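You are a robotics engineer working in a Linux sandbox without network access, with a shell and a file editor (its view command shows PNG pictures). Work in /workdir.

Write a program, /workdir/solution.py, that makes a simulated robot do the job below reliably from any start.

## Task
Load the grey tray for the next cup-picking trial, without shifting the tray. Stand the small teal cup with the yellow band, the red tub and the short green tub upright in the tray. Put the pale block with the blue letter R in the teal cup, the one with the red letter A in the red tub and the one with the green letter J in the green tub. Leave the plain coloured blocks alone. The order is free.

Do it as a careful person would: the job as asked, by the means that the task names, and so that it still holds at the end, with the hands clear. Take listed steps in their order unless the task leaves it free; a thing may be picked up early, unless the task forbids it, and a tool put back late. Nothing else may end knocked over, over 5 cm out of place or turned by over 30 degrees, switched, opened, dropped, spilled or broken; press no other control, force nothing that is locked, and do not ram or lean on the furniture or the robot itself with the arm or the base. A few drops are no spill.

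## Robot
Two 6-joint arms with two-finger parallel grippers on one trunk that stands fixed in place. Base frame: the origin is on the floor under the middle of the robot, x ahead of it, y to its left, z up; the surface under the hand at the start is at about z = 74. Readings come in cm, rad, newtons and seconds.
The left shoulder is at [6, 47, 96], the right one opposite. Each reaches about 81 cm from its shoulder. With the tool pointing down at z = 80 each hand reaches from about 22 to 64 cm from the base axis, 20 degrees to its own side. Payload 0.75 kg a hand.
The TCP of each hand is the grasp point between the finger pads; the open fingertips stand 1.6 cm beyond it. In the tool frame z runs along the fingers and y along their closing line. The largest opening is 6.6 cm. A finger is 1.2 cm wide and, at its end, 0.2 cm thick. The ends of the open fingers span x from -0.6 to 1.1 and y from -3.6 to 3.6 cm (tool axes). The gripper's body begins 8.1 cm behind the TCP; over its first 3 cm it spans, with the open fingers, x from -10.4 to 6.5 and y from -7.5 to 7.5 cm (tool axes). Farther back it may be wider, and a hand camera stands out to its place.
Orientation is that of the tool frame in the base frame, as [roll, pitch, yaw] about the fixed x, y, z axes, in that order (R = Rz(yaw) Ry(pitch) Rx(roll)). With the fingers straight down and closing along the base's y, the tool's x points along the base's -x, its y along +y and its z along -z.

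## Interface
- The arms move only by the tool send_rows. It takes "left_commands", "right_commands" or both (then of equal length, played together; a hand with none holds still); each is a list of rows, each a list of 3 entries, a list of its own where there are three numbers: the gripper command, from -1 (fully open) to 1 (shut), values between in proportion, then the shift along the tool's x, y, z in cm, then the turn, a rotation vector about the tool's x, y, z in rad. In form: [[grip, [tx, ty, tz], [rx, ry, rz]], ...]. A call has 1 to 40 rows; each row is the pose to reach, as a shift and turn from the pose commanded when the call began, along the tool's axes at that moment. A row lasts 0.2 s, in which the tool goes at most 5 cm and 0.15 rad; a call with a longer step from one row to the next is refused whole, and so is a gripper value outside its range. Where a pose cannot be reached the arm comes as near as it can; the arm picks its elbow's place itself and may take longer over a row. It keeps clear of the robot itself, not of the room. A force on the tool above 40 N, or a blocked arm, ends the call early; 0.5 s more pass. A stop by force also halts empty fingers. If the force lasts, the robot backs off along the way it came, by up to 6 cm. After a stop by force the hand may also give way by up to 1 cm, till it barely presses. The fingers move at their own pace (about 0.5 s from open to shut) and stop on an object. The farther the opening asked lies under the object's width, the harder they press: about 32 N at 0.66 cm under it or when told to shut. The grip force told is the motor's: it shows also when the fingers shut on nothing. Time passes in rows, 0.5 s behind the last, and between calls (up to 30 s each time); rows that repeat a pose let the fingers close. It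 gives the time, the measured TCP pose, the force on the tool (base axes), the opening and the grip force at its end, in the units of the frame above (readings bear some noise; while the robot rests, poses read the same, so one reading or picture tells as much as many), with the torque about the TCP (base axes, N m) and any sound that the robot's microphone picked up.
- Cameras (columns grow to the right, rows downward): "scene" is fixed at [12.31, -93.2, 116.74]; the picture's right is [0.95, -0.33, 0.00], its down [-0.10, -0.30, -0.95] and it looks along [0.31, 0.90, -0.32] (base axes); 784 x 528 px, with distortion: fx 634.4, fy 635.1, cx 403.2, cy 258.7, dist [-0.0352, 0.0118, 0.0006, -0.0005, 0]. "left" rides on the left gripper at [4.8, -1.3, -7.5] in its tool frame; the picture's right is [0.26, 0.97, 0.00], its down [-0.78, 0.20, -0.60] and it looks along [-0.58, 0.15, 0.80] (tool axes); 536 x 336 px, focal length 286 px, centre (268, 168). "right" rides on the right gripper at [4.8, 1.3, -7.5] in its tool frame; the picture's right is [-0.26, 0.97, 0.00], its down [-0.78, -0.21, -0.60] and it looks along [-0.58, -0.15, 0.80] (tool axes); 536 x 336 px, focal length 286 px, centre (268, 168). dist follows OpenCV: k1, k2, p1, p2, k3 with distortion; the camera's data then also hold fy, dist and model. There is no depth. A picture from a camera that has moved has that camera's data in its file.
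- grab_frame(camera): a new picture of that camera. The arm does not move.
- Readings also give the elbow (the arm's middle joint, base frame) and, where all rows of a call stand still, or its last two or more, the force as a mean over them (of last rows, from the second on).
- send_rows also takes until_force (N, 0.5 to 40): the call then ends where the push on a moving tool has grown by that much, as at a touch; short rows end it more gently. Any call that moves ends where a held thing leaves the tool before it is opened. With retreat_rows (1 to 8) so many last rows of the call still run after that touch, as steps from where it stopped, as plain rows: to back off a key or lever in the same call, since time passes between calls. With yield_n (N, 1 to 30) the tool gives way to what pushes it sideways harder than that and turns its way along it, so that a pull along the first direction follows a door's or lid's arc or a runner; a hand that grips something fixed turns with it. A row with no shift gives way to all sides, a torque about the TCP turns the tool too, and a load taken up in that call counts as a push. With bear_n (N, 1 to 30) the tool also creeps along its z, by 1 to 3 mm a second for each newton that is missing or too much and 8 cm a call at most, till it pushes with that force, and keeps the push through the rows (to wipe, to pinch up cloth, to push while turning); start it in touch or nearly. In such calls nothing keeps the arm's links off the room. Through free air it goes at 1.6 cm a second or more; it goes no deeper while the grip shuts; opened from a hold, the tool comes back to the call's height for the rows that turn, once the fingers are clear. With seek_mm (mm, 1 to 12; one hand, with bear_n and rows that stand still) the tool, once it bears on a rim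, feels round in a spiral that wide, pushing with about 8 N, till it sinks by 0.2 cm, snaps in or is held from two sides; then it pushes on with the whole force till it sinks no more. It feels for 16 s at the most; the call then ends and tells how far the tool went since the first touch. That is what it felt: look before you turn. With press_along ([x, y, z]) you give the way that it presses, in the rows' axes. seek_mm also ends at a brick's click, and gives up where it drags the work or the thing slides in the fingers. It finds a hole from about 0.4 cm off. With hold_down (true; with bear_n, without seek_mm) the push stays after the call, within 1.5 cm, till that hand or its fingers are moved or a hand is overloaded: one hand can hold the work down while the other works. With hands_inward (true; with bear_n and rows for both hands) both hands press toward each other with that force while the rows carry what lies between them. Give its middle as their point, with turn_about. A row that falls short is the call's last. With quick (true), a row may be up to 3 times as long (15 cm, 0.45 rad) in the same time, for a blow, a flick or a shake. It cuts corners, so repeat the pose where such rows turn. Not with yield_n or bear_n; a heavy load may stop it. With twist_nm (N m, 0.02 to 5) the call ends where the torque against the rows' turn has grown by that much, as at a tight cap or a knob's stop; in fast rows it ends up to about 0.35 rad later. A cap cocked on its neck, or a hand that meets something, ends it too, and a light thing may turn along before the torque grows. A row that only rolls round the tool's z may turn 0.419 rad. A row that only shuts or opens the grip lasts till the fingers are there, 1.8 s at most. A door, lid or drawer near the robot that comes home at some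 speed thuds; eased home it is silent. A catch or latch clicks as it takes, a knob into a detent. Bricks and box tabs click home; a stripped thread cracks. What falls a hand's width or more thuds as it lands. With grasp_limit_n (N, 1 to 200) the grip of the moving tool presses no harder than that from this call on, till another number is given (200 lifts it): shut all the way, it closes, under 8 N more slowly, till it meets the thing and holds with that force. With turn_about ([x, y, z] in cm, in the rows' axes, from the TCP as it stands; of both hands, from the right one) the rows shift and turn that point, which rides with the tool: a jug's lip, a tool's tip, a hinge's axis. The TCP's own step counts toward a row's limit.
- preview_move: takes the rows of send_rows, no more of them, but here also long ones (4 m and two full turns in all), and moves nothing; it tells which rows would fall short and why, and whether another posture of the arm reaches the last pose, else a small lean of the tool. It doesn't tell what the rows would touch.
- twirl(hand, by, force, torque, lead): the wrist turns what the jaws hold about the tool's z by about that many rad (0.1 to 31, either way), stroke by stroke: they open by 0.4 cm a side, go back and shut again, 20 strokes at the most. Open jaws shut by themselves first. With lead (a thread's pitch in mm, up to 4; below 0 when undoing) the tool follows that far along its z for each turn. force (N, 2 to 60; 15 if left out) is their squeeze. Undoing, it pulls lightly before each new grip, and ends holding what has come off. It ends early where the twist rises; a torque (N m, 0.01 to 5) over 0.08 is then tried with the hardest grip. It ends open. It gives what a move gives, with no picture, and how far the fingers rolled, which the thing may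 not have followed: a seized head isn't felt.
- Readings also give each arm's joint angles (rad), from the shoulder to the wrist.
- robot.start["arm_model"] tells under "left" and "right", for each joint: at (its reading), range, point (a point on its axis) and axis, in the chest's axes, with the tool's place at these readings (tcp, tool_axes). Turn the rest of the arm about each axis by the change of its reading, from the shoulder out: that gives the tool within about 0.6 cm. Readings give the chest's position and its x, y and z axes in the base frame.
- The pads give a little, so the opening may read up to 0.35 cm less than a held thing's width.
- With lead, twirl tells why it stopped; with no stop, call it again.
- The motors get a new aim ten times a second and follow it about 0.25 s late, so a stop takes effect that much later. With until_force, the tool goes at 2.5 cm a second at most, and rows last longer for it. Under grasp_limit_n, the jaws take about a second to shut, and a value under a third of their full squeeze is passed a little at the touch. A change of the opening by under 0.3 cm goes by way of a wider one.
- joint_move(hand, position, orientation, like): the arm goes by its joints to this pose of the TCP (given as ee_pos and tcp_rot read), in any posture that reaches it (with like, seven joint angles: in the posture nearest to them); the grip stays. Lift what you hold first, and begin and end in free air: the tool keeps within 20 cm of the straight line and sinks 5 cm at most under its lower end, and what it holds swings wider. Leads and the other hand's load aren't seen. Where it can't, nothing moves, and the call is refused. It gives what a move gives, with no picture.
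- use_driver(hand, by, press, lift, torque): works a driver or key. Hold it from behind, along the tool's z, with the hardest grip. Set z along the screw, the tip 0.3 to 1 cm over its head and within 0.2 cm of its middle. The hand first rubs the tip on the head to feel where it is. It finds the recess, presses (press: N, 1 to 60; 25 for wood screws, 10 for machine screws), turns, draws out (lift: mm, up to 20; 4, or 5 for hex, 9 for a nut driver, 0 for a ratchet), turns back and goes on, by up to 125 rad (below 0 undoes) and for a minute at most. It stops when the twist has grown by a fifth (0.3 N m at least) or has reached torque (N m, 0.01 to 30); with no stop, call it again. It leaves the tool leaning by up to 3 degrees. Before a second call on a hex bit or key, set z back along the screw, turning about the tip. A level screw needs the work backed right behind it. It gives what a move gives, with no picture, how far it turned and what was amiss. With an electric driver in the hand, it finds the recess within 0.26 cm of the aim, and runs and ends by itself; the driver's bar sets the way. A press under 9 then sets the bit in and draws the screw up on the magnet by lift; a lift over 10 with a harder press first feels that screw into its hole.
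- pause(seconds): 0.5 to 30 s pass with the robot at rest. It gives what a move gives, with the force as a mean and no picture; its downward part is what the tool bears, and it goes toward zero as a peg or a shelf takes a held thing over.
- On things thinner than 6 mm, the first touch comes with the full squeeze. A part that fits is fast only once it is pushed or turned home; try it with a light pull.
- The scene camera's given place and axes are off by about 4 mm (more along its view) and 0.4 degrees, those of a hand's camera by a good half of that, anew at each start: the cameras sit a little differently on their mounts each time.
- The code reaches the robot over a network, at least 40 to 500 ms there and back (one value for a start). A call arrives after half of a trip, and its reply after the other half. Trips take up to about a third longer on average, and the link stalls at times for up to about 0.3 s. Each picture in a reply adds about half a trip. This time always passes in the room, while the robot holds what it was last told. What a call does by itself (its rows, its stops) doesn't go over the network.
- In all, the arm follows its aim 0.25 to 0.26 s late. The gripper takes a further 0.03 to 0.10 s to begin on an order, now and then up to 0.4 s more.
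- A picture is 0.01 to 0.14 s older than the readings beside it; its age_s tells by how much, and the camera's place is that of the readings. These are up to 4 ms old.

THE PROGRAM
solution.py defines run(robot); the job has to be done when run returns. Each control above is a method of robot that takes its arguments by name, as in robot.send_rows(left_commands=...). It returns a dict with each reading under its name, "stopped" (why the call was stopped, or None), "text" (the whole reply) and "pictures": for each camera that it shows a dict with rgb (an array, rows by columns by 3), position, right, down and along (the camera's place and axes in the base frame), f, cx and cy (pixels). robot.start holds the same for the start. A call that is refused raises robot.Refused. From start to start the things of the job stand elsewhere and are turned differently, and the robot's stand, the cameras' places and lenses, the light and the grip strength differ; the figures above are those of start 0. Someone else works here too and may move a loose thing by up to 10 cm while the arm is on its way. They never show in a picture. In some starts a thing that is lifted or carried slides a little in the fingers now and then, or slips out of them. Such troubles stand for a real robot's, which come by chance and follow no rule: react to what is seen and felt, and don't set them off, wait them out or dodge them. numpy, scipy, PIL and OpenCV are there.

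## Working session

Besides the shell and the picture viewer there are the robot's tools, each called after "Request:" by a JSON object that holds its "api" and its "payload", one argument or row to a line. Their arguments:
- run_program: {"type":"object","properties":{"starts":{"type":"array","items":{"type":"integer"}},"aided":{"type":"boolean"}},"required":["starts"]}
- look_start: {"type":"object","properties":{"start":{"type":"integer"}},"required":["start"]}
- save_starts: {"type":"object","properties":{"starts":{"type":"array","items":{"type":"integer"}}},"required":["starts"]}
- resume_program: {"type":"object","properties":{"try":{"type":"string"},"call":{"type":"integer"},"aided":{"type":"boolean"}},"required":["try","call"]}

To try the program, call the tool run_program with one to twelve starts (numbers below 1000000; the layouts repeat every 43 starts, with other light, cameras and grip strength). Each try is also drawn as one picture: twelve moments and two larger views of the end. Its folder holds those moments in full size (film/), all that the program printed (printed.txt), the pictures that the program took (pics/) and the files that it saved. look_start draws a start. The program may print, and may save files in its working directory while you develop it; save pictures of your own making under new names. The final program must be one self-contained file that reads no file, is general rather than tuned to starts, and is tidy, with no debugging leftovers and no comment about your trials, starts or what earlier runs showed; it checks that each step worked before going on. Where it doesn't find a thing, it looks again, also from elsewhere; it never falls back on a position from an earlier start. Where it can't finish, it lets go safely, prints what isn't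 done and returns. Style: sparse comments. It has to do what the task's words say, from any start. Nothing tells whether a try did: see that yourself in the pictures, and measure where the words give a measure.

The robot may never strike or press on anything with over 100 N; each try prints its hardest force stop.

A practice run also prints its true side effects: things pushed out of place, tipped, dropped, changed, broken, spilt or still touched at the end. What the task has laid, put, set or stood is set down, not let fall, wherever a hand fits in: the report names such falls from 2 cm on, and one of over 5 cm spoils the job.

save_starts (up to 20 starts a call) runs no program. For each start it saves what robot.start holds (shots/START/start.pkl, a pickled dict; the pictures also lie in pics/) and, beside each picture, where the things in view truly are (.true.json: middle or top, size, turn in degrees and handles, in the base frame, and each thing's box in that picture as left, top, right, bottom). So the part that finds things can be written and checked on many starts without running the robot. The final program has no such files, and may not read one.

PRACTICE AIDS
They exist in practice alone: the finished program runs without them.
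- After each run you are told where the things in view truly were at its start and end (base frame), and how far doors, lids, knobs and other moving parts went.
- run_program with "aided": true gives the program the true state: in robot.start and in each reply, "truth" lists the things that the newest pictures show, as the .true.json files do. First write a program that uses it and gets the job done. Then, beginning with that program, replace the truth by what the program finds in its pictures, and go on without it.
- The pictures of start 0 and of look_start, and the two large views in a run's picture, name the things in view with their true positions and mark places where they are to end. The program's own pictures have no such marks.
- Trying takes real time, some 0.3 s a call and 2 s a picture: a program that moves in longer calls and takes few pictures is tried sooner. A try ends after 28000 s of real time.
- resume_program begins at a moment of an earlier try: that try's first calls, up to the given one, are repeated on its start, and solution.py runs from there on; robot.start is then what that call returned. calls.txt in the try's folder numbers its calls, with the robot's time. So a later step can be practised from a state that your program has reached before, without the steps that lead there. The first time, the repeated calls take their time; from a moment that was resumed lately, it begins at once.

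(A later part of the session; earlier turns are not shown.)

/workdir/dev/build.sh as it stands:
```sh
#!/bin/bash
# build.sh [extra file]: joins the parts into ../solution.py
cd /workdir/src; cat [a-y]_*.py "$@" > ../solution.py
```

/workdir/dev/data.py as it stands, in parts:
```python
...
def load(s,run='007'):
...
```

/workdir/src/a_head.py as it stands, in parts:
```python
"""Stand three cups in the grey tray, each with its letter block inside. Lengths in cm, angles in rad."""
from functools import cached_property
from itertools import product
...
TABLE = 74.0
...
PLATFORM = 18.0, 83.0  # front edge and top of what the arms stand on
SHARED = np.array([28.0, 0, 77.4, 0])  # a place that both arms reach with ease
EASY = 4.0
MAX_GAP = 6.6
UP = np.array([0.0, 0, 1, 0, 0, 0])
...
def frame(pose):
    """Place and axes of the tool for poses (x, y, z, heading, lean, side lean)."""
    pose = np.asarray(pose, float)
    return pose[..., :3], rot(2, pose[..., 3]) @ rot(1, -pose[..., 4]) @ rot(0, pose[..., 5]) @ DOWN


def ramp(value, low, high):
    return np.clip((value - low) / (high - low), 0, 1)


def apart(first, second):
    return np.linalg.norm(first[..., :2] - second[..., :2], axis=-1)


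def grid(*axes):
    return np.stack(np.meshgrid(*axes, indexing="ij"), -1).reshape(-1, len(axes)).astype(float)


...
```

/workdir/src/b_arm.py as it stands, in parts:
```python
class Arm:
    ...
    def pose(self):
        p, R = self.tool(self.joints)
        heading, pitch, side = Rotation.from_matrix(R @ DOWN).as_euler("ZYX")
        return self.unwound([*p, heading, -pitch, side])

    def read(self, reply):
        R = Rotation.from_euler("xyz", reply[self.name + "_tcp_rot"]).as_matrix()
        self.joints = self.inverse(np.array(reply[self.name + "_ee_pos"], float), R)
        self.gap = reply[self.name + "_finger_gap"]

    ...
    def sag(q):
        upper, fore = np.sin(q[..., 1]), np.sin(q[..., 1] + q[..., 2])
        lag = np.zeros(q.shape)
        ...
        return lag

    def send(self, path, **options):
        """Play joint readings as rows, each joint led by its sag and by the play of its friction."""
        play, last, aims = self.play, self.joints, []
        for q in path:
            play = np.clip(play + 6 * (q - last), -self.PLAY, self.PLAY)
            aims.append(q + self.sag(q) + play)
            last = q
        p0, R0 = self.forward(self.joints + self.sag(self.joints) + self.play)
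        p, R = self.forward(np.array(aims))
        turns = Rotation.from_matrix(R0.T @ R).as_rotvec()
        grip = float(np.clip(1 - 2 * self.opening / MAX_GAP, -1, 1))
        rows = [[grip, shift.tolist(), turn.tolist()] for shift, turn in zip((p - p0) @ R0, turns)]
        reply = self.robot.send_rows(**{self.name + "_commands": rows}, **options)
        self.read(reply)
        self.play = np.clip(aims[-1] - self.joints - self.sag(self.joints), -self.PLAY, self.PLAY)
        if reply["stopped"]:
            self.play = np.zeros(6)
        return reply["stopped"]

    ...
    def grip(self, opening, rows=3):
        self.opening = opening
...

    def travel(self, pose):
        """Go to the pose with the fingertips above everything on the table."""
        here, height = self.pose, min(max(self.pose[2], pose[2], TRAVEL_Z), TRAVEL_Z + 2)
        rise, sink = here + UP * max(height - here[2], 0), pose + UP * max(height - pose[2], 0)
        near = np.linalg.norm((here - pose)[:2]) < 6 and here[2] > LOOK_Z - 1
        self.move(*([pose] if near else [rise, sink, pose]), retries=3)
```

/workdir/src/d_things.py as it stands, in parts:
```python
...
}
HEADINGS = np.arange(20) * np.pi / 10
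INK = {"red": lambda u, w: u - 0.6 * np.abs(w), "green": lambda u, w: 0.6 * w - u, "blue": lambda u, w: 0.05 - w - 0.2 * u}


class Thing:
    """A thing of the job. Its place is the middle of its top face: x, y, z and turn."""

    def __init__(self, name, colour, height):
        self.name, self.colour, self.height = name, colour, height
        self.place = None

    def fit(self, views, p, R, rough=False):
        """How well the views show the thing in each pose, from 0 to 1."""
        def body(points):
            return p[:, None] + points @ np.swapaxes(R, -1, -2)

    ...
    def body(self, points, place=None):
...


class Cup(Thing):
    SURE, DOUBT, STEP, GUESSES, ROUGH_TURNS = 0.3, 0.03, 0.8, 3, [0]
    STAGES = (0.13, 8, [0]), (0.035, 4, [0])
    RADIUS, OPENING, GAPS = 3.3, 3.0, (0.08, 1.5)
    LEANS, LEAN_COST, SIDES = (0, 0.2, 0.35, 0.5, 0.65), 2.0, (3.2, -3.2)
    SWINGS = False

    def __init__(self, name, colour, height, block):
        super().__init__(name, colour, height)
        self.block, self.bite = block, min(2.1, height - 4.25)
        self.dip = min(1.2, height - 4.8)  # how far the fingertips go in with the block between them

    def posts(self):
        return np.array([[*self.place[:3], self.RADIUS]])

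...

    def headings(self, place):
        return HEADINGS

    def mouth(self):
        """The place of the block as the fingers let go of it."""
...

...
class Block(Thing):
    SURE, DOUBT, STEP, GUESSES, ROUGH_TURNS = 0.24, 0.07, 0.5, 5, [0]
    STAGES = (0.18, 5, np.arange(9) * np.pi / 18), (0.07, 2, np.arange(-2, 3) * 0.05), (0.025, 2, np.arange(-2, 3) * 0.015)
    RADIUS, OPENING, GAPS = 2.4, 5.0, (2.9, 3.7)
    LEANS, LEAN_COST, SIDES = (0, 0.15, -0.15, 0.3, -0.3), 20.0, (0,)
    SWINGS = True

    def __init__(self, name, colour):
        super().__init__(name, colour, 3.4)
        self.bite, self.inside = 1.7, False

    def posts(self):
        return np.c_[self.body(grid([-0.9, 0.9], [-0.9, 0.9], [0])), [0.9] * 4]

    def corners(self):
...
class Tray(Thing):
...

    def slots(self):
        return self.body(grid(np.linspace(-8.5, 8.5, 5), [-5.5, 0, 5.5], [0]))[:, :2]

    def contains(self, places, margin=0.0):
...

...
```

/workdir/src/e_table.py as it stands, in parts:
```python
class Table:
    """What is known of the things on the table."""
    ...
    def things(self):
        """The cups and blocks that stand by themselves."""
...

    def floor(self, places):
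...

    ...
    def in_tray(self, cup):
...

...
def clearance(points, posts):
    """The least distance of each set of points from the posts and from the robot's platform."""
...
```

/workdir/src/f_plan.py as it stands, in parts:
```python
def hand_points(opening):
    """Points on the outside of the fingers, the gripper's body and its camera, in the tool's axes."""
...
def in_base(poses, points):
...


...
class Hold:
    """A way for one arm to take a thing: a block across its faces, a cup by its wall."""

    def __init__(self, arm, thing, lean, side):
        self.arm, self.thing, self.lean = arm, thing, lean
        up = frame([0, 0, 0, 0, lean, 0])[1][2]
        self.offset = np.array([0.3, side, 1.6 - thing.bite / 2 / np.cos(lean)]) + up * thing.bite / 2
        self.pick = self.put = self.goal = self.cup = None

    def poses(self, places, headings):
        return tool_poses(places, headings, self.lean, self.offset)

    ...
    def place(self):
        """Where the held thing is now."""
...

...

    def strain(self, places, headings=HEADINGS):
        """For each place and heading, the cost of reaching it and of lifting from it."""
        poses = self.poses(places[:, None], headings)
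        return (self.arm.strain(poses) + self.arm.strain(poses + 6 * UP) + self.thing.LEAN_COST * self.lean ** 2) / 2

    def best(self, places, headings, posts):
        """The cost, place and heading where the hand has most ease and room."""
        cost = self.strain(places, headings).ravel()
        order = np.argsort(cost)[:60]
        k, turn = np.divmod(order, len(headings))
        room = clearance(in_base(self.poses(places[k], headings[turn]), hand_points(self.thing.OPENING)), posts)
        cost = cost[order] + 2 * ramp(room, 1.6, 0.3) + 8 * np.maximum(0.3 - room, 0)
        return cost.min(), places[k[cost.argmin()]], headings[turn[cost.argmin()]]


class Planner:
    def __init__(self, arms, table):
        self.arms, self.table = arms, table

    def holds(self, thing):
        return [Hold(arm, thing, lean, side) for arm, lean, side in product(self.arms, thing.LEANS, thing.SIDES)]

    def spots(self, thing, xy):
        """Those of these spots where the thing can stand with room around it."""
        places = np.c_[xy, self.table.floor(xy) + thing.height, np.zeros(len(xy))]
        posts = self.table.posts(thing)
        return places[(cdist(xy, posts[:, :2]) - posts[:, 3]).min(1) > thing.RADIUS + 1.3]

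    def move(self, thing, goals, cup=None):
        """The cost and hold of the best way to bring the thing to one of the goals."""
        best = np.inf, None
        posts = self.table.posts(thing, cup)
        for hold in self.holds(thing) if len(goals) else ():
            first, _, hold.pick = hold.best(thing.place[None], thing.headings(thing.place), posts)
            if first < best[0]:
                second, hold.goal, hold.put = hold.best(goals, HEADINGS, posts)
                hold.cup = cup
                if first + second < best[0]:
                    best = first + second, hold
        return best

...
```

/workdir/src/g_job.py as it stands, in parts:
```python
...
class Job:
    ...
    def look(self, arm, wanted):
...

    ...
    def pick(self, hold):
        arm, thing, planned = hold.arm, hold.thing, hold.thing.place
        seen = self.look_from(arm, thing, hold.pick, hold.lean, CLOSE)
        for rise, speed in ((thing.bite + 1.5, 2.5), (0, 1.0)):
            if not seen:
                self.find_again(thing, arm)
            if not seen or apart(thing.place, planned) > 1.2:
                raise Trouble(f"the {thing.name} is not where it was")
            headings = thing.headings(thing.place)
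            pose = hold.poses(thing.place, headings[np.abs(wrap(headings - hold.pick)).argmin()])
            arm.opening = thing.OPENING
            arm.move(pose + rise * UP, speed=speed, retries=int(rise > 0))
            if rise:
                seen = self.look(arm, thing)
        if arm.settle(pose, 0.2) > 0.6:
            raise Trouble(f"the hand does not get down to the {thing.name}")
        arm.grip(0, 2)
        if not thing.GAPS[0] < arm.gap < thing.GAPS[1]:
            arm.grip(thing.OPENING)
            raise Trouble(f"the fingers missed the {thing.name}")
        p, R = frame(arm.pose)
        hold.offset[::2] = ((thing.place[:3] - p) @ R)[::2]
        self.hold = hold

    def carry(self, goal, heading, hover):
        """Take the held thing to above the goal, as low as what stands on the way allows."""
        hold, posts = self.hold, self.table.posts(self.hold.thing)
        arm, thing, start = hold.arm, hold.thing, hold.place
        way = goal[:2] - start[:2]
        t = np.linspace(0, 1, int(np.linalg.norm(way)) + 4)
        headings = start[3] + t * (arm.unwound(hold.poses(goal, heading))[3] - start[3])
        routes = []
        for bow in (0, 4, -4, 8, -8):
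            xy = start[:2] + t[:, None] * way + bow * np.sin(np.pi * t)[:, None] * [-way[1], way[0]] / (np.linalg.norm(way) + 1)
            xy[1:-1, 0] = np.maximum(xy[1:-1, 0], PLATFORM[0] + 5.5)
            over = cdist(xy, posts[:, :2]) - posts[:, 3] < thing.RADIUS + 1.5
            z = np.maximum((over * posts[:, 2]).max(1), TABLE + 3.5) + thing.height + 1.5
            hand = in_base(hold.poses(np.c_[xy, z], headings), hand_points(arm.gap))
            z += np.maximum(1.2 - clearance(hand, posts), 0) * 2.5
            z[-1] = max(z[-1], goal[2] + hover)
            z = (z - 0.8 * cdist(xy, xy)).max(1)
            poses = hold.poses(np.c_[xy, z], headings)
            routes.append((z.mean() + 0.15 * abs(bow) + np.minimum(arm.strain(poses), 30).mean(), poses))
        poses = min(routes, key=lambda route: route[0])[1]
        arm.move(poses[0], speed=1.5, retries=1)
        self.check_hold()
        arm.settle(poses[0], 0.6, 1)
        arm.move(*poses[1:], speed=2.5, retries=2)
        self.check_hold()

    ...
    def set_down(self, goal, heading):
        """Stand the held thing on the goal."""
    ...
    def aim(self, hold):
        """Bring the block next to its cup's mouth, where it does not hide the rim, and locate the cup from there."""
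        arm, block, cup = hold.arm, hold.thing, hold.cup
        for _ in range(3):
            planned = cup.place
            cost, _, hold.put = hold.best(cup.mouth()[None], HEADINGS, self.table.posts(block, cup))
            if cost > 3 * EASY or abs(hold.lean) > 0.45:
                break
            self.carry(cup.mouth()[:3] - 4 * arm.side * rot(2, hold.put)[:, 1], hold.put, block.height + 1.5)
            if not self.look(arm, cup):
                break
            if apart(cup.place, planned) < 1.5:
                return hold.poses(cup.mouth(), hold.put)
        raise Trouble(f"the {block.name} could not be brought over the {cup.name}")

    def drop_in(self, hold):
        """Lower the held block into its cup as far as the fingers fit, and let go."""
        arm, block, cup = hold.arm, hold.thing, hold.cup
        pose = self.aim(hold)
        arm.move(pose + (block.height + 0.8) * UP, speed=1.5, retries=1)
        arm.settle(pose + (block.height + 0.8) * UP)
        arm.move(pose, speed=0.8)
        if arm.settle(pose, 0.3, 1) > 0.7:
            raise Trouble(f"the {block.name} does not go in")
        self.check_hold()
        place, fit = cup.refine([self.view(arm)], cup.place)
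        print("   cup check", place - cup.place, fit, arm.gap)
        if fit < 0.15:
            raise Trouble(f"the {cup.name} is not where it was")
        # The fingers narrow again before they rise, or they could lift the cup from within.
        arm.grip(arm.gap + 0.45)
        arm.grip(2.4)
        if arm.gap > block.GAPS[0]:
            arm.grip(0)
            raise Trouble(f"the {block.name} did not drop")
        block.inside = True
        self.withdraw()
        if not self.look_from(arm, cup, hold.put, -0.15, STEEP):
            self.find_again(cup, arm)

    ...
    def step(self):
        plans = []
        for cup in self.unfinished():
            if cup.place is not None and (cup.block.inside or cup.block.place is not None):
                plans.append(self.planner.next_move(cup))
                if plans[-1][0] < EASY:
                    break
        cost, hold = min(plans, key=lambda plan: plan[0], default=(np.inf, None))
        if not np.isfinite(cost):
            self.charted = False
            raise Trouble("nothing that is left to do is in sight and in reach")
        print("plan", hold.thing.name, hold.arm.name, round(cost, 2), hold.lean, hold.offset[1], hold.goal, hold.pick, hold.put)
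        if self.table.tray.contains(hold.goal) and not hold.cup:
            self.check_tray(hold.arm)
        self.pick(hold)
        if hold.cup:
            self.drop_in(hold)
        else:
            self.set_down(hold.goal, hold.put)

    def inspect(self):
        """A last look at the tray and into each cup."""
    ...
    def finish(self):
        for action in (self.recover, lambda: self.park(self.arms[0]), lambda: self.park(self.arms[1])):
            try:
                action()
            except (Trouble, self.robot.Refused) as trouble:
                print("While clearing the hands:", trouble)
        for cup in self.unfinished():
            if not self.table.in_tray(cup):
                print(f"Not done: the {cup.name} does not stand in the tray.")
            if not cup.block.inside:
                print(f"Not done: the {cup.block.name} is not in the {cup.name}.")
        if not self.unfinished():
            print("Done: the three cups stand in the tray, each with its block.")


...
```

View /workdir/pics/v.png

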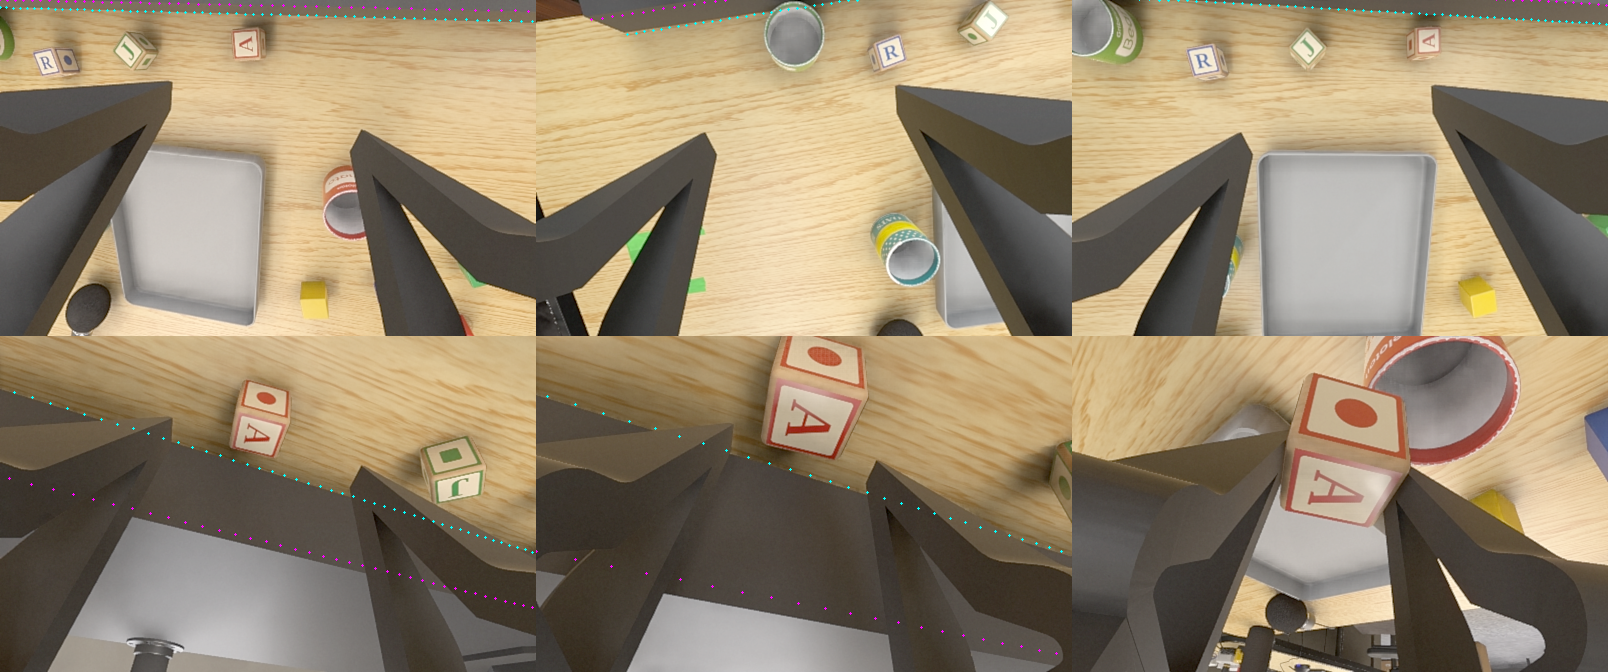

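```bash
cd /workdir; python - <<'E'
def sub(f,*pairs):
    s=open('src/'+f).read()
    for a,b in pairs:
        assert a in s,(f,a)
        s=s.replace(a,b)
    open('src/'+f,'w').write(s)
sub('a_head.py',("SHARED = np.array([28.0, 0, 77.4, 0])  # a place that both arms reach with ease\n",""),("EASY = 4.0\n","EASY = 3.0  # the cost up to which a move is made without weighing others\n"))
sub('b_arm.py',("""        if reply["stopped"]:
            self.play = np.zeros(6)
""","""        if reply["stopped"] and "measured one" in reply["stopped"]:
            self.play = -self.sag(self.joints)
"""))
sub('d_things.py',
("        self.place = None\n","        self.place, self.relays = None, 0\n"),
("""    RADIUS, OPENING, GAPS = 3.3, 3.0, (0.08, 1.5)
    LEANS, LEAN_COST, SIDES = (0, 0.2, 0.35, 0.5, 0.65), 2.0, (3.2, -3.2)
    SWINGS = False
""","""    RADIUS, GAPS, SWINGS = 3.3, (0.08, 1.5), False
    GRIPS = [Grip(lean, side, 0, 3.0, 2 * lean ** 2) for lean in (0, 0.2, 0.35, 0.5, 0.65) for side in (3.2, -3.2)]
"""),
("""    RADIUS, OPENING, GAPS = 2.4, 5.0, (2.9, 3.7)
    LEANS, LEAN_COST, SIDES = (0, 0.15, -0.15, 0.3, -0.3), 20.0, (0,)
    SWINGS = True
""","""    RADIUS, GAPS, SWINGS = 2.4, (2.9, 5.0), True
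    GRIPS = [Grip(lean, 0, skew, 4.7 + 1.6 * skew, 6 * abs(lean) + 5 * skew)
             for lean in (0, 0.15, -0.15, 0.3, -0.3, 0.5, -0.5) for skew in (0, np.pi / 4)]
"""),
("HEADINGS = np.arange(20) * np.pi / 10\n",""),
("\n\nclass Thing:",'HEADINGS = np.arange(20) * np.pi / 10\nGrip = namedtuple("Grip", "lean side skew opening cost")\n\n\nclass Thing:'),
)
sub('a_head.py',("from functools","from collections import namedtuple\nfrom functools"))
s=open('src/f_plan.py').read()
old=s[s.index('    def __init__(self, arm, thing, lean, side)'):s.index('    def poses(self')]
s=s.replace(old,'''    def __init__(self, arm, thing, grip):
        self.arm, self.thing, self.grip, self.lean = arm, thing, grip, grip.lean
        up = frame([0, 0, 0, 0, grip.lean, 0])[1][2]
        self.offset = np.array([0.3, grip.side, 1.6 - thing.bite / 2 / np.cos(grip.lean)]) + up * thing.bite / 2
        self.pick = self.put = self.goal = self.cup = None

    def headings(self):
        return self.thing.headings() + self.grip.skew

''')
s=s[:s.index('    def strain(self, places')]+'''    def strain(self, places, headings=HEADINGS):
        """For each place and heading, the cost of reaching it and of lifting from it."""
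        poses = self.poses(places[:, None], headings)
        return (self.arm.strain(poses) + self.arm.strain(poses + 6 * UP) + self.grip.cost) / 2

    def best(self, places, headings, posts, opening):
        """The cost, place and heading where the hand has most ease and room."""
        cost = self.strain(places, headings).ravel()
        order = np.argsort(cost)[:60]
        k, turn = np.divmod(order, len(headings))
        room = clearance(in_base(self.poses(places[k], headings[turn]), hand_points(opening)), posts)
        cost = cost[order] + 2 * ramp(room, 1.6, 0.3) + np.where(room > -0.8, 20 * np.maximum(0.3 - room, 0), np.inf)
        return cost.min(), places[k[cost.argmin()]], headings[turn[cost.argmin()]]


class Planner:
    def __init__(self, arms, table):
        self.arms, self.table = arms, table

    def holds(self, thing, cup=None):
        """All ways to take the thing; only the nearly upright and square ones fit into a cup."""
        grips = [grip for grip in thing.GRIPS if cup is None or (abs(grip.lean) < 0.35 and not grip.skew)]
        return [Hold(arm, thing, grip) for arm, grip in product(self.arms, grips)]

    def spots(self, thing, xy):
        """Those of these spots where the thing can stand with room around it."""
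        places = np.c_[xy, self.table.floor(xy) + thing.height, np.zeros(len(xy))]
        posts = self.table.posts(thing)
        return places[(cdist(xy, posts[:, :2]) - posts[:, 3]).min(1) > thing.RADIUS + 1.3]

    def move(self, thing, goals, cup=None):
        """The cost and hold of the best way to bring the thing to one of the goals."""
        best = np.inf, None
        posts = self.table.posts(thing, cup)
        for hold in self.holds(thing, cup) if len(goals) else ():
            first, _, hold.pick = hold.best(thing.place[None], hold.headings(), self.table.posts(thing), hold.grip.opening)
            if first < best[0]:
                second, hold.goal, hold.put = hold.best(goals, HEADINGS, posts, 3.8 if cup else hold.grip.opening)
                hold.cup = cup
                if first + second < best[0]:
                    best = first + second, hold
        return best

    def effort(self, thing, starts, goals, cup=None):
        """The strain of moving the thing from each start to each goal, obstacles aside."""
        costs = [hold.strain(starts).min(1)[:, None] + hold.strain(goals).min(1) for hold in self.holds(thing, cup)]
        return np.minimum(np.min(costs, axis=0), 10)

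    def direct(self, cup):
        """The block goes in while the cup stands within easy reach; then the cup goes to the tray."""
        if cup.block.inside:
            return self.move(cup, self.spots(cup, self.table.tray.slots()))
        return self.move(cup.block, cup.mouth()[None], cup)

    def relay(self, thing, cup):
        """Move the cup or its block to a free spot from where it is easier to go on."""
        tray, block, here = self.table.tray, cup.block, thing.place
        bare = self.table.bare[~tray.contains(self.table.bare) & (self.table.bare[:, 0] > PLATFORM[0] + 9)]
        spots = self.spots(thing, np.r_[bare, tray.slots()] if thing is cup else bare)
        spots = spots[apart(spots, here) > 4]
        if not len(spots):
            return np.inf, None
        cost = 2 * self.effort(thing, here[None], spots)[0] + 0.03 * apart(spots, here)
        if thing is block:
            cost += self.effort(block, spots, cup.mouth()[None], cup)[:, 0]
        else:
            cost += self.effort(cup, spots, self.spots(cup, tray.slots())).min(1, initial=10) - tray.contains(spots)
            cost += 0 if block.inside else self.effort(block, block.place[None], spots, cup)[0]
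        first, hold = self.move(thing, spots[np.argsort(cost)[:3]])
        if hold is None:
            return np.inf, None
        thing.place = np.r_[hold.goal[:3], hold.put - hold.grip.skew]
        rest = 0 if block.inside and self.table.in_tray(cup) else self.direct(cup)[0]
        thing.place = here
        return first + min(rest, 8) + 2 + 6 * thing.relays, hold

    def next_move(self, cup):
        plans = [self.direct(cup)]
        if plans[0][0] > EASY:
            plans += [self.relay(thing, cup) for thing in ([cup] if cup.block.inside else [cup, cup.block])]
        return min(plans, key=lambda plan: plan[0])
'''
open('src/f_plan.py','w').write(s)
sub('d_things.py',("def headings(self, place):\n        return HEADINGS","def headings(self):\n        return HEADINGS"),
("def headings(self, place):\n        return place[3] +","def headings(self):\n        return self.place[3] +"))
sub('g_job.py',
("""            headings = thing.headings(thing.place)
""","""            headings = hold.headings()
"""),
("""            arm.opening = thing.OPENING
            arm.move(pose + rise * UP, speed=speed, retries=int(rise > 0))
            if rise:
                seen = self.look(arm, thing)
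""","""            arm.opening = hold.grip.opening
            arm.approach(pose + rise * UP, speed)
            if rise:
                seen = self.look(arm, thing)
"""),
("arm.grip(thing.OPENING)","arm.grip(hold.grip.opening)"),
("""            z = np.maximum((over * posts[:, 2]).max(1), TABLE + 3.5) + thing.height + 1.5
""","""            z = np.maximum((over * posts[:, 2]).max(1), TABLE + 3.5) + thing.height + 1.5
            if xy[-1, 0] < PLATFORM[0] + thing.RADIUS + 1 and hold.cup:
                z[-1] = PLATFORM[1] + thing.height + 1.5
"""),
("hold.best(cup.mouth()[None], HEADINGS, self.table.posts(block, cup))","hold.best(cup.mouth()[None], HEADINGS, self.table.posts(block, cup), 3.8)"),
("if cost > 3 * EASY or abs(hold.lean) > 0.45:","if not np.isfinite(cost) or abs(hold.lean) > 0.45 or arm.gap > 3.7:"),
("arm.move(pose + (block.height + 0.8) * UP, speed=1.5, retries=1)","arm.approach(pose + (block.height + 0.8) * UP, 1.5)"),
("""        else:
            self.set_down(hold.goal, hold.put)
""","""        else:
            hold.thing.relays += 1
            self.set_down(hold.goal, hold.put)
"""),
)
sub('b_arm.py',("    def travel(self, pose):",'''    def approach(self, pose, speed):
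        """Go level to above the pose, then straight down."""
        self.move(pose + UP * max(self.pose[2] - pose[2], 0), pose, speed=speed, retries=int(speed > 1))

    def travel(self, pose):'''))
E
cd dev; ./build.sh ../dev/dbg.py
cat > e25.py <<'E'
from data import *
from multiprocessing import Pool
import io,contextlib
def play(T,arms,verbose=True):
    P=Planner(arms,T); out=[]; worst=0
    for k in range(12):
        un=[c for c in T.cups if not (T.in_tray(c) and c.block.inside)]
        if not un: return out,worst,True
        plans=[]
        for c in un:
            plans.append(P.next_move(c))
            if plans[-1][0]<EASY: break
        cost,h=min(plans,key=lambda p:p[0])
        if h is None or not np.isfinite(cost): out.append('none'); return out,np.inf,False
        room=clearance(in_base(h.poses(h.thing.place[None],np.array([h.pick])),hand_points(h.grip.opening)),T.posts(h.thing))[0]
        out.append(f'{h.thing.name:9s} {h.arm.name[0]} c{cost:.1f} lean {h.lean} skew {h.grip.skew:.1f} room {room:.1f} {h.thing.place[:2].round()}->{h.goal[:2].round()}'+(' in' if h.cup else ''))
        worst=max(worst,cost)
        if h.cup: h.thing.inside=True
        else: h.thing.place=np.r_[h.goal[:3],h.put-h.grip.skew]; h.thing.relays+=1
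    return out,worst,False
def chart(a):
    run,s=a; rb,arms,sv,cl=load(s,run); T=Table(); T.chart(sv); return T,arms
if __name__=='__main__':
    L=[('011',s) for s in range(6)]+[('012',s) for s in range(6,14)]+[('013',14)]+[('014',s) for s in range(15,20)]
    C=Pool(2).map(chart,L)
    pickle.dump([(T.__dict__,[a.errors for a in arms]) for T,arms in C],open('/tmp/charts.pkl','wb'))
    for (run,s),(T,arms) in zip(L,C):
        out,w,ok=play(T,arms); print(s,ok,len(out),round(w,1))
        if w>2.5: print('   '+'\n   '.join(out))
E
time OMP_NUM_THREADS=1 python e25.py
```

```text
0 True 6 0.9
1 True 6 2.4
2 True 6 2.1
3 True 6 1.4
4 True 6 1.7
5 True 6 1.5
6 True 6 1.6
7 True 6 1.3
8 True 6 1.3
9 True 6 1.6
10 True 6 1.2
11 True 6 1.0
12 True 6 1.5
13 True 6 0.6
14 True 6 1.4
15 True 6 1.1
16 True 6 4.0
   block A   l c2.1 lean -0.3 skew 0.0 room 1.6 [21. -3.]->[39. 11.] in
   red tub   l c0.6 lean 0.35 skew 0.0 room 9.7 [39. 11.]->[42. -7.]
   block R   r c0.8 lean 0 skew 0.0 room 2.3 [ 24. -30.]->[ 50. -30.] in
   teal cup  r c0.0 lean 0 skew 0.0 room 4.8 [ 50. -30.]->[ 46. -18.]
   block J   r c4.0 lean -0.3 skew 0.0 room 0.3 [ 22. -18.]->[ 21. -41.] in
   green tub r c0.4 lean 0.2 skew 0.0 room 2.1 [ 21. -41.]->[ 54. -18.]
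17 True 6 2.6
   block A   l c0.0 lean 0 skew 0.0 room 2.9 [31. 14.]->[48. 25.] in
   red tub   l c1.5 lean 0.65 skew 0.0 room 6.6 [48. 25.]->[ 42. -12.]
   block R   r c0.0 lean 0 skew 0.0 room 2.4 [ 26. -21.]->[ 49. -48.] in
   teal cup  r c0.0 lean 0 skew 0.0 room 10.2 [ 49. -48.]->[ 48. -22.]
   block J   r c2.6 lean 0.3 skew 0.0 room 4.2 [40.  4.]->[ 42. -36.] in
   green tub r c0.1 lean 0.2 skew 0.0 room 15.6 [ 42. -36.]->[ 50. -11.]
18 True 6 3.2
   block A   l c0.0 lean 0 skew 0.0 room 3.6 [36. 11.]->[41. 24.] in
   red tub   l c0.2 lean 0.2 skew 0.0 room 14.0 [41. 24.]->[41. -3.]
   block R   r c0.0 lean 0 skew 0.0 room 2.3 [ 27. -13.]->[ 45. -47.] in
   teal cup  r c0.0 lean 0 skew 0.0 room 4.1 [ 45. -47.]->[ 41. -20.]
   block J   r c3.2 lean -0.3 skew 0.0 room 0.9 [21. -7.]->[ 22. -27.] in
   green tub r c0.0 lean 0 skew 0.0 room 1.9 [ 22. -27.]->[ 46. -11.]
19 True 6 0.4
real	1m47.934s
user	3m7.506s
sys	0m0.890s
```

```bash
cd /workdir/dev; cat > e26.py <<'E'
from e25 import *
import copy
C=pickle.load(open('/tmp/charts.pkl','rb'))
rb,arms,_,_=load(0,'011')
def one(seed):
    g=np.random.default_rng(seed); d,err=copy.deepcopy(C[seed%20]); T=Table(); T.__dict__.update(d)
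    for a,e in zip(arms,err): a.errors=e
    for t in g.permutation(T.things())[:3]:
        old=t.place
        for _ in range(200):
            a=g.uniform(0,7); p=old+np.r_[g.uniform(0,10)*np.array([np.cos(a),np.sin(a)]),0,g.uniform(0,2)]
            if isinstance(t,Block) and g.random()<0.3: p[0]=g.uniform(20.5,23)
            po=T.posts(t)
            if p[0]>18+t.RADIUS and p[0]<68 and p[1]>-56 and not T.tray.contains(p) and (apart(po,p)-po[:,3]).min()>t.RADIUS+0.8: t.place=p; break
    t0=time.time(); out,w,ok=play(T,arms); return seed,ok,w,out,time.time()-t0
if __name__=='__main__':
    R=Pool(2).map(one,range(int(sys.argv[1]),int(sys.argv[2])))
    print('ok',sum(r[1] for r in R),len(R),'steps',np.bincount([len(r[3]) for r in R]),'time',max(r[4] for r in R))
    for s,ok,w,out,_ in sorted(R,key=lambda r:-r[2])[:7]:
        print(s,ok); print('   '+'\n   '.join(o for o in out if ' c0.' not in o and ' c1.' not in o))
E
time OMP_NUM_THREADS=1 python e26.py 0 200
```

```text
ok 198 200 steps [  0   0   0   0   0   0 161  32   3   2   0   0   2] time 11.555448770523071
45 False
   green tub r c10.0 lean 0 skew 0.0 room 4.9 [ 30. -37.]->[ 34. -36.]
   green tub r c16.0 lean 0 skew 0.0 room 8.8 [ 34. -36.]->[ 38. -34.]
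   green tub r c22.0 lean 0 skew 0.0 room 12.8 [ 38. -34.]->[ 42. -32.]
   green tub r c28.0 lean 0 skew 0.0 room 16.8 [ 42. -32.]->[ 46. -34.]
   green tub r c34.0 lean 0 skew 0.0 room 20.8 [ 46. -34.]->[ 50. -32.]
   green tub r c40.0 lean 0 skew 0.0 room 24.8 [ 50. -32.]->[ 54. -30.]
   green tub r c46.0 lean 0 skew 0.0 room 4.4 [ 54. -30.]->[ 56. -34.]
151 False
   green tub r c10.0 lean 0 skew 0.0 room 2.9 [ 39. -24.]->[ 38. -20.]
   green tub r c16.0 lean 0 skew 0.0 room 2.8 [ 38. -20.]->[ 36. -16.]
   green tub r c22.0 lean 0 skew 0.0 room 5.5 [ 36. -16.]->[ 38. -12.]
   green tub r c28.0 lean 0 skew 0.0 room 5.5 [ 38. -12.]->[40. -8.]
   green tub r c34.0 lean 0 skew 0.0 room 4.2 [40. -8.]->[36. -6.]
   green tub r c40.0 lean 0 skew 0.0 room 3.2 [36. -6.]->[34. -2.]
   green tub r c46.0 lean 0 skew 0.0 room 4.4 [34. -2.]->[36. -6.]
3 True
   block J   r c6.6 lean -0.5 skew 0.0 room 0.6 [ 21. -16.]->[ 28. -14.]
   teal cup  r c10.1 lean 0.2 skew 0.0 room 2.6 [ 63. -34.]->[ 58. -32.]
   block R   r c10.8 lean -0.5 skew 0.8 room 0.4 [ 23. -28.]->[ 28. -24.]
102 True
   block J   r c10.1 lean -0.5 skew 0.8 room 1.3 [ 21. -12.]->[ 28. -12.]
199 True
   block R   r c9.8 lean -0.3 skew 0.8 room 0.5 [ 21. -11.]->[ 28. -10.]
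170 True
   block A   r c3.1 lean -0.15 skew 0.0 room 1.8 [ 25. -14.]->[28. -2.]
   block R   r c7.7 lean -0.15 skew 0.8 room 1.1 [ 22. -10.]->[ 28. -12.]
   block J   r c9.5 lean -0.3 skew 0.8 room 0.6 [ 21. -22.]->[ 28. -20.]
2 True
   block A   l c9.2 lean -0.5 skew 0.0 room 0.6 [21. 11.]->[28. 10.]
   block A   l c2.3 lean 0.3 skew 0.0 room 2.5 [28. 10.]->[54.  7.] in
real	2m37.300s
user	4m39.035s
sys	0m17.450s
```

```bash
cd /workdir/dev; cat > e27.py <<'E'
import e26,e25
from e26 import *
def play2(T,arms):
    P=Planner(arms,T); b=T.cups[2].block; print([(t.name,t.place) for t in T.things()],T.tray.place)
    T.cups[0].block.inside=T.cups[1].block.inside=True
    for h in P.holds(b):
        c=h.strain(b.place[None],h.headings())[0]; room=clearance(in_base(h.poses(b.place[None],h.headings()),hand_points(h.grip.opening)),T.posts(b))
        if (room>-1.5).any() : print(h.arm.name,h.grip.lean,h.grip.skew>0,c,room)
    return [],0,True
e26.play=play2
one(45); one(151)
E
python e27.py | cut -c1-420
```

```text
[('red tub', array([32.81, 11.87, 82.1 ,  0.94])), ('teal cup', array([ 50.26, -37.59,  82.1 ,   0.  ])), ('green tub', array([ 29.54, -36.91,  79.6 ,   1.34])), ('block A', array([37.7 ,  7.08, 77.4 ,  0.78])), ('block R', array([ 35.59, -16.8 ,  77.4 ,   0.61])), ('block J', array([27.91, -5.97, 77.4 ,  1.51]))] [ 60.   -10.1   77.5    0.12]
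left 0 False [1.85 0.96 0.75 0.8 ] [2.4  2.4  2.4  3.26]
left 0 True [4.66 2.76 2.71 2.91] [2.4 2.4 2.4 2.4]
left 0.15 False [ inf 2.46 0.56 0.88] [1.96 3.89 2.49 2.01]
left 0.15 True [ inf 2.94 2.51 4.04] [3.08 3.08 1.36 1.36]
left -0.15 False [1.74 1.05  inf 2.57] [2.53 0.69 1.69 4.61]
left -0.15 True [4.52 4.02  inf 3.07] [0.69 0.69 3.22 3.22]
left 0.3 False [ inf  inf 0.93 1.22] [1.9  5.13 2.57 0.94]
left 0.3 True [ inf 3.3  2.89  inf] [3.53 3.53 0.13 0.13]
left -0.3 False [1.61 1.33  inf  inf] [ 2.14 -1.2   1.63  4.3 ]
left -0.3 True [4.13  inf  inf 3.38] [-1.2 -1.2  3.8  3.8]
left 0.5 False [ inf  inf 1.57 1.85] [ 1.83  5.81  2.67 -0.16]
left 0.5 True [ inf 3.95 3.58  inf] [ 3.98  3.12 -1.76 -1.76]
left -0.5 False [2.02 1.84  inf  inf] [ 1.41 -3.92  1.58  3.37]
left -0.5 True [4.14  inf  inf 3.93] [-3.92 -3.92  4.18  1.58]
right 0 False [0.01 0.38 2.37 0.14] [2.4  2.4  2.4  3.26]
right 0 True [2.1  4.08 2.35 1.98] [2.4 2.4 2.4 2.4]
right 0.15 False [0.47 0.89 3.63 0.63] [1.96 3.89 2.49 2.01]
right 0.15 True [2.59 5.16 2.86 2.44] [3.08 3.08 1.36 1.36]
right -0.15 False [0.46 0.76 1.78 0.56] [2.53 0.69 1.69 4.61]
right -0.15 True [2.52 3.7  2.73 2.43] [0.69 0.69 3.22 3.22]
right 0.3 False [0.98 1.38  inf 1.14] [1.9  5.13 2.57 0.94]
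right 0.3 True [3.1  5.99 3.36 2.97] [3.53 3.53 0.13 0.13]
right -0.3 False [0.91 1.14 1.57 0.99] [ 2.14 -1.2   1.63  4.3 ]
right -0.3 True [2.95 3.59 3.12 2.88] [-1.2 -1.2  3.8  3.8]
right 0.5 False [2.52 2.02  inf 1.85] [ 1.83  5.81  2.67 -0.16]
right 0.5 True [3.79 6.75 4.01 4.91] [ 3.98  3.12 -1.76 -1.76]
right -0.5 False [1.98 1.66 2.83 1.58] [ 1.41 -3.92  1.58  3.37]
right -0.5 True [3.53 5.25 3.64 4.01] [-3.92 -3.92  4.18  1.58]
[('red tub', array([41.38,  8.71, 82.1 ,  0.37])), ('teal cup', array([ 56.46, -40.14,  82.1 ,   0.  ])), ('green tub', array([ 38.93, -24.24,  79.6 ,   0.  ])), ('block A', array([35.39, 11.13, 77.4 ,  0.26])), ('block R', array([ 22.76, -23.22,  77.4 ,   1.48])), ('block J', array([34.02, -9.03, 77.4 ,  0.84]))] [ 57.1  -10.6   77.5    1.57]
left 0 False [inf inf inf inf] [5.21 3.04 3.29 5.8 ]
left 0 True [inf inf inf inf] [3.36 4.91 8.18 7.68]
left 0.15 False [inf inf inf inf] [4.76 4.11 4.25 5.46]
left 0.15 True [inf inf inf inf] [5.11 4.79 8.11 6.14]
left -0.15 False [inf inf inf inf] [4.78 2.14 2.49 4.09]
left -0.15 True [inf inf inf inf] [2.17 3.71 8.26 6.19]
left 0.3 False [ inf  inf  inf 1.65] [3.53 3.63 3.63 4.66]
left 0.3 True [ inf  inf 3.65  inf] [3.81 3.63 8.05 7.08]
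left -0.3 False [ inf 2.52  inf  inf] [4.3  1.45 1.88 2.2 ]
left -0.3 True [4.14  inf  inf  inf] [1.26 2.79 8.34 4.3 ]
left 0.5 False [ inf  inf  inf 1.65] [3.19 2.59 3.   3.84]
left 0.5 True [ inf  inf 3.64  inf] [2.74 2.22 7.99 5.98]
left -0.5 False [ inf 2.22  inf  inf] [ 1.58  0.9   1.38 -0.52]
left -0.5 True [4.14  inf  inf  inf] [0.52 2.04 8.46 1.58]
right 0 False [0.   0.21  inf 0.28] [5.21 3.04 3.29 5.8 ]
right 0 True [2.01 2.46 2.58 2.05] [3.36 4.91 8.18 7.68]
right 0.15 False [0.45 0.71  inf 0.79] [4.76 4.11 4.25 5.46]
right 0.15 True [2.48 2.96 3.16 2.53] [5.11 4.79 8.11 6.14]
right -0.15 False [0.45 0.61  inf 0.68] [4.78 2.14 2.49 4.09]
right -0.15 True [2.45 2.84 2.96 2.48] [2.17 3.71 8.26 6.19]
right 0.3 False [0.96 1.22  inf 1.3 ] [3.53 3.63 3.63 4.66]
right 0.3 True [2.96 3.44 3.86 3.03] [3.81 3.63 8.05 7.08]
right -0.3 False [0.95 1.03  inf 1.08] [4.3  1.45 1.88 2.2 ]
right -0.3 True [2.9  3.21 3.31 2.92] [1.26 2.79 8.34 4.3 ]
right 0.5 False [ inf 1.89  inf 1.96] [3.19 2.59 3.   3.84]
right 0.5 True [3.68 4.18 4.66 3.74] [2.74 2.22 7.99 5.98]
right -0.5 False [2.53 1.6   inf 1.63] [ 1.58  0.9   1.38 -0.52]
right -0.5 True [3.86 3.68 3.76 3.68] [0.52 2.04 8.46 1.58]
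```

```bash
cd /workdir/dev; python - <<'E'
from e26 import *
for s in (45,151): print('\n'.join(one(s)[3][:8]),'\n')
E
```

```text
block A   l c0.3 lean 0 skew 0.0 room 4.4 [38.  7.]->[33. 12.] in
red tub   r c0.5 lean 0.5 skew 0.0 room 5.7 [33. 12.]->[ 56. -11.]
block R   r c0.0 lean 0 skew 0.0 room 4.9 [ 36. -17.]->[ 50. -38.] in
teal cup  r c1.0 lean 0.5 skew 0.0 room 23.2 [ 50. -38.]->[ 65. -15.]
block J   r c0.0 lean 0 skew 0.0 room 2.4 [28. -6.]->[ 30. -37.] in
green tub r c10.0 lean 0 skew 0.0 room 4.9 [ 30. -37.]->[ 34. -36.]
green tub r c16.0 lean 0 skew 0.0 room 8.8 [ 34. -36.]->[ 38. -34.]
green tub r c22.0 lean 0 skew 0.0 room 12.8 [ 38. -34.]->[ 42. -32.] 

block A   l c0.0 lean 0 skew 0.0 room 8.0 [35. 11.]->[41.  9.] in
red tub   r c0.7 lean 0.5 skew 0.0 room 4.8 [41.  9.]->[ 57. -15.]
block R   r c0.9 lean 0 skew 0.0 room 1.3 [ 23. -23.]->[ 56. -40.] in
teal cup  r c0.2 lean 0.2 skew 0.0 room 4.0 [ 56. -40.]->[52. -6.]
block J   r c0.0 lean 0 skew 0.0 room 3.0 [34. -9.]->[ 39. -24.] in
green tub r c10.0 lean 0 skew 0.0 room 2.9 [ 39. -24.]->[ 38. -20.]
green tub r c16.0 lean 0 skew 0.0 room 2.8 [ 38. -20.]->[ 36. -16.]
green tub r c22.0 lean 0 skew 0.0 room 5.5 [ 36. -16.]->[ 38. -12.] 
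```

```bash
cd /workdir; cat > dev/ed.py <<'E'
def sub(f,*pairs):
    s=open('/workdir/src/'+f).read()
    for a,b in pairs:
        assert a in s,(f,a)
        s=s.replace(a,b)
    open('/workdir/src/'+f,'w').write(s)
def between(f,a,b,new):
    s=open('/workdir/src/'+f).read(); i=s.index(a); j=s.index(b,i) if b else len(s)
    open('/workdir/src/'+f,'w').write(s[:i]+new+s[j:])
E
cd dev; python - <<'E'
from ed import *
sub('d_things.py',("""    def slots(self):
        return self.body(grid(np.linspace(-8.5, 8.5, 5), [-5.5, 0, 5.5], [0]))[:, :2]
""",'''    def slots(self, rows=2):
        """Spots for cups. In two rows they leave room for each other."""
        return self.body(grid(np.linspace(-8.5, 8.5, 2 * rows - 1), np.linspace(-5.5, 5.5, rows), [0]))[:, :2]
'''))
sub('f_plan.py',("""        if cup.block.inside:
            return self.move(cup, self.spots(cup, self.table.tray.slots()))
        return self.move(cup.block, cup.mouth()[None], cup)
""","""        if not cup.block.inside:
            return self.move(cup.block, cup.mouth()[None], cup)
        plan = self.move(cup, self.spots(cup, self.table.tray.slots()))
        return plan if plan[0] < 2 * EASY else self.move(cup, self.spots(cup, self.table.tray.slots(4)))
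"""),
("        if not len(spots):\n","        if not len(spots) or thing.relays > 2:\n"))
E
./build.sh ../dev/dbg.py; time OMP_NUM_THREADS=1 python e26.py 0 200
```

```text
ok 200 200 steps [  0   0   0   0   0   0 163  33   2   2] time 10.929818868637085
3 True
   block J   r c6.6 lean -0.5 skew 0.0 room 0.6 [ 21. -16.]->[ 28. -14.]
   teal cup  r c10.1 lean 0.2 skew 0.0 room 2.6 [ 63. -34.]->[ 58. -32.]
   block R   r c10.8 lean -0.5 skew 0.8 room 0.4 [ 23. -28.]->[ 28. -24.]
102 True
   block J   r c10.1 lean -0.5 skew 0.8 room 1.3 [ 21. -12.]->[ 28. -12.]
199 True
   block R   r c9.8 lean -0.3 skew 0.8 room 0.5 [ 21. -11.]->[ 28. -10.]
170 True
   block A   r c3.1 lean -0.15 skew 0.0 room 1.8 [ 25. -14.]->[28. -2.]
   block R   r c7.7 lean -0.15 skew 0.8 room 1.1 [ 22. -10.]->[ 28. -12.]
   block J   r c9.5 lean -0.3 skew 0.8 room 0.6 [ 21. -22.]->[ 28. -20.]
2 True
   block A   l c9.2 lean -0.5 skew 0.0 room 0.6 [21. 11.]->[28. 10.]
   block A   l c2.3 lean 0.3 skew 0.0 room 2.5 [28. 10.]->[54.  7.] in
130 True
   block J   r c8.9 lean -0.3 skew 0.8 room 1.0 [ 21. -26.]->[ 28. -28.]
189 True
   block A   l c8.7 lean -0.3 skew 0.8 room 1.2 [21.  3.]->[28.  6.]
real	2m43.888s
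user	4m57.883s
sys	0m19.208s
```

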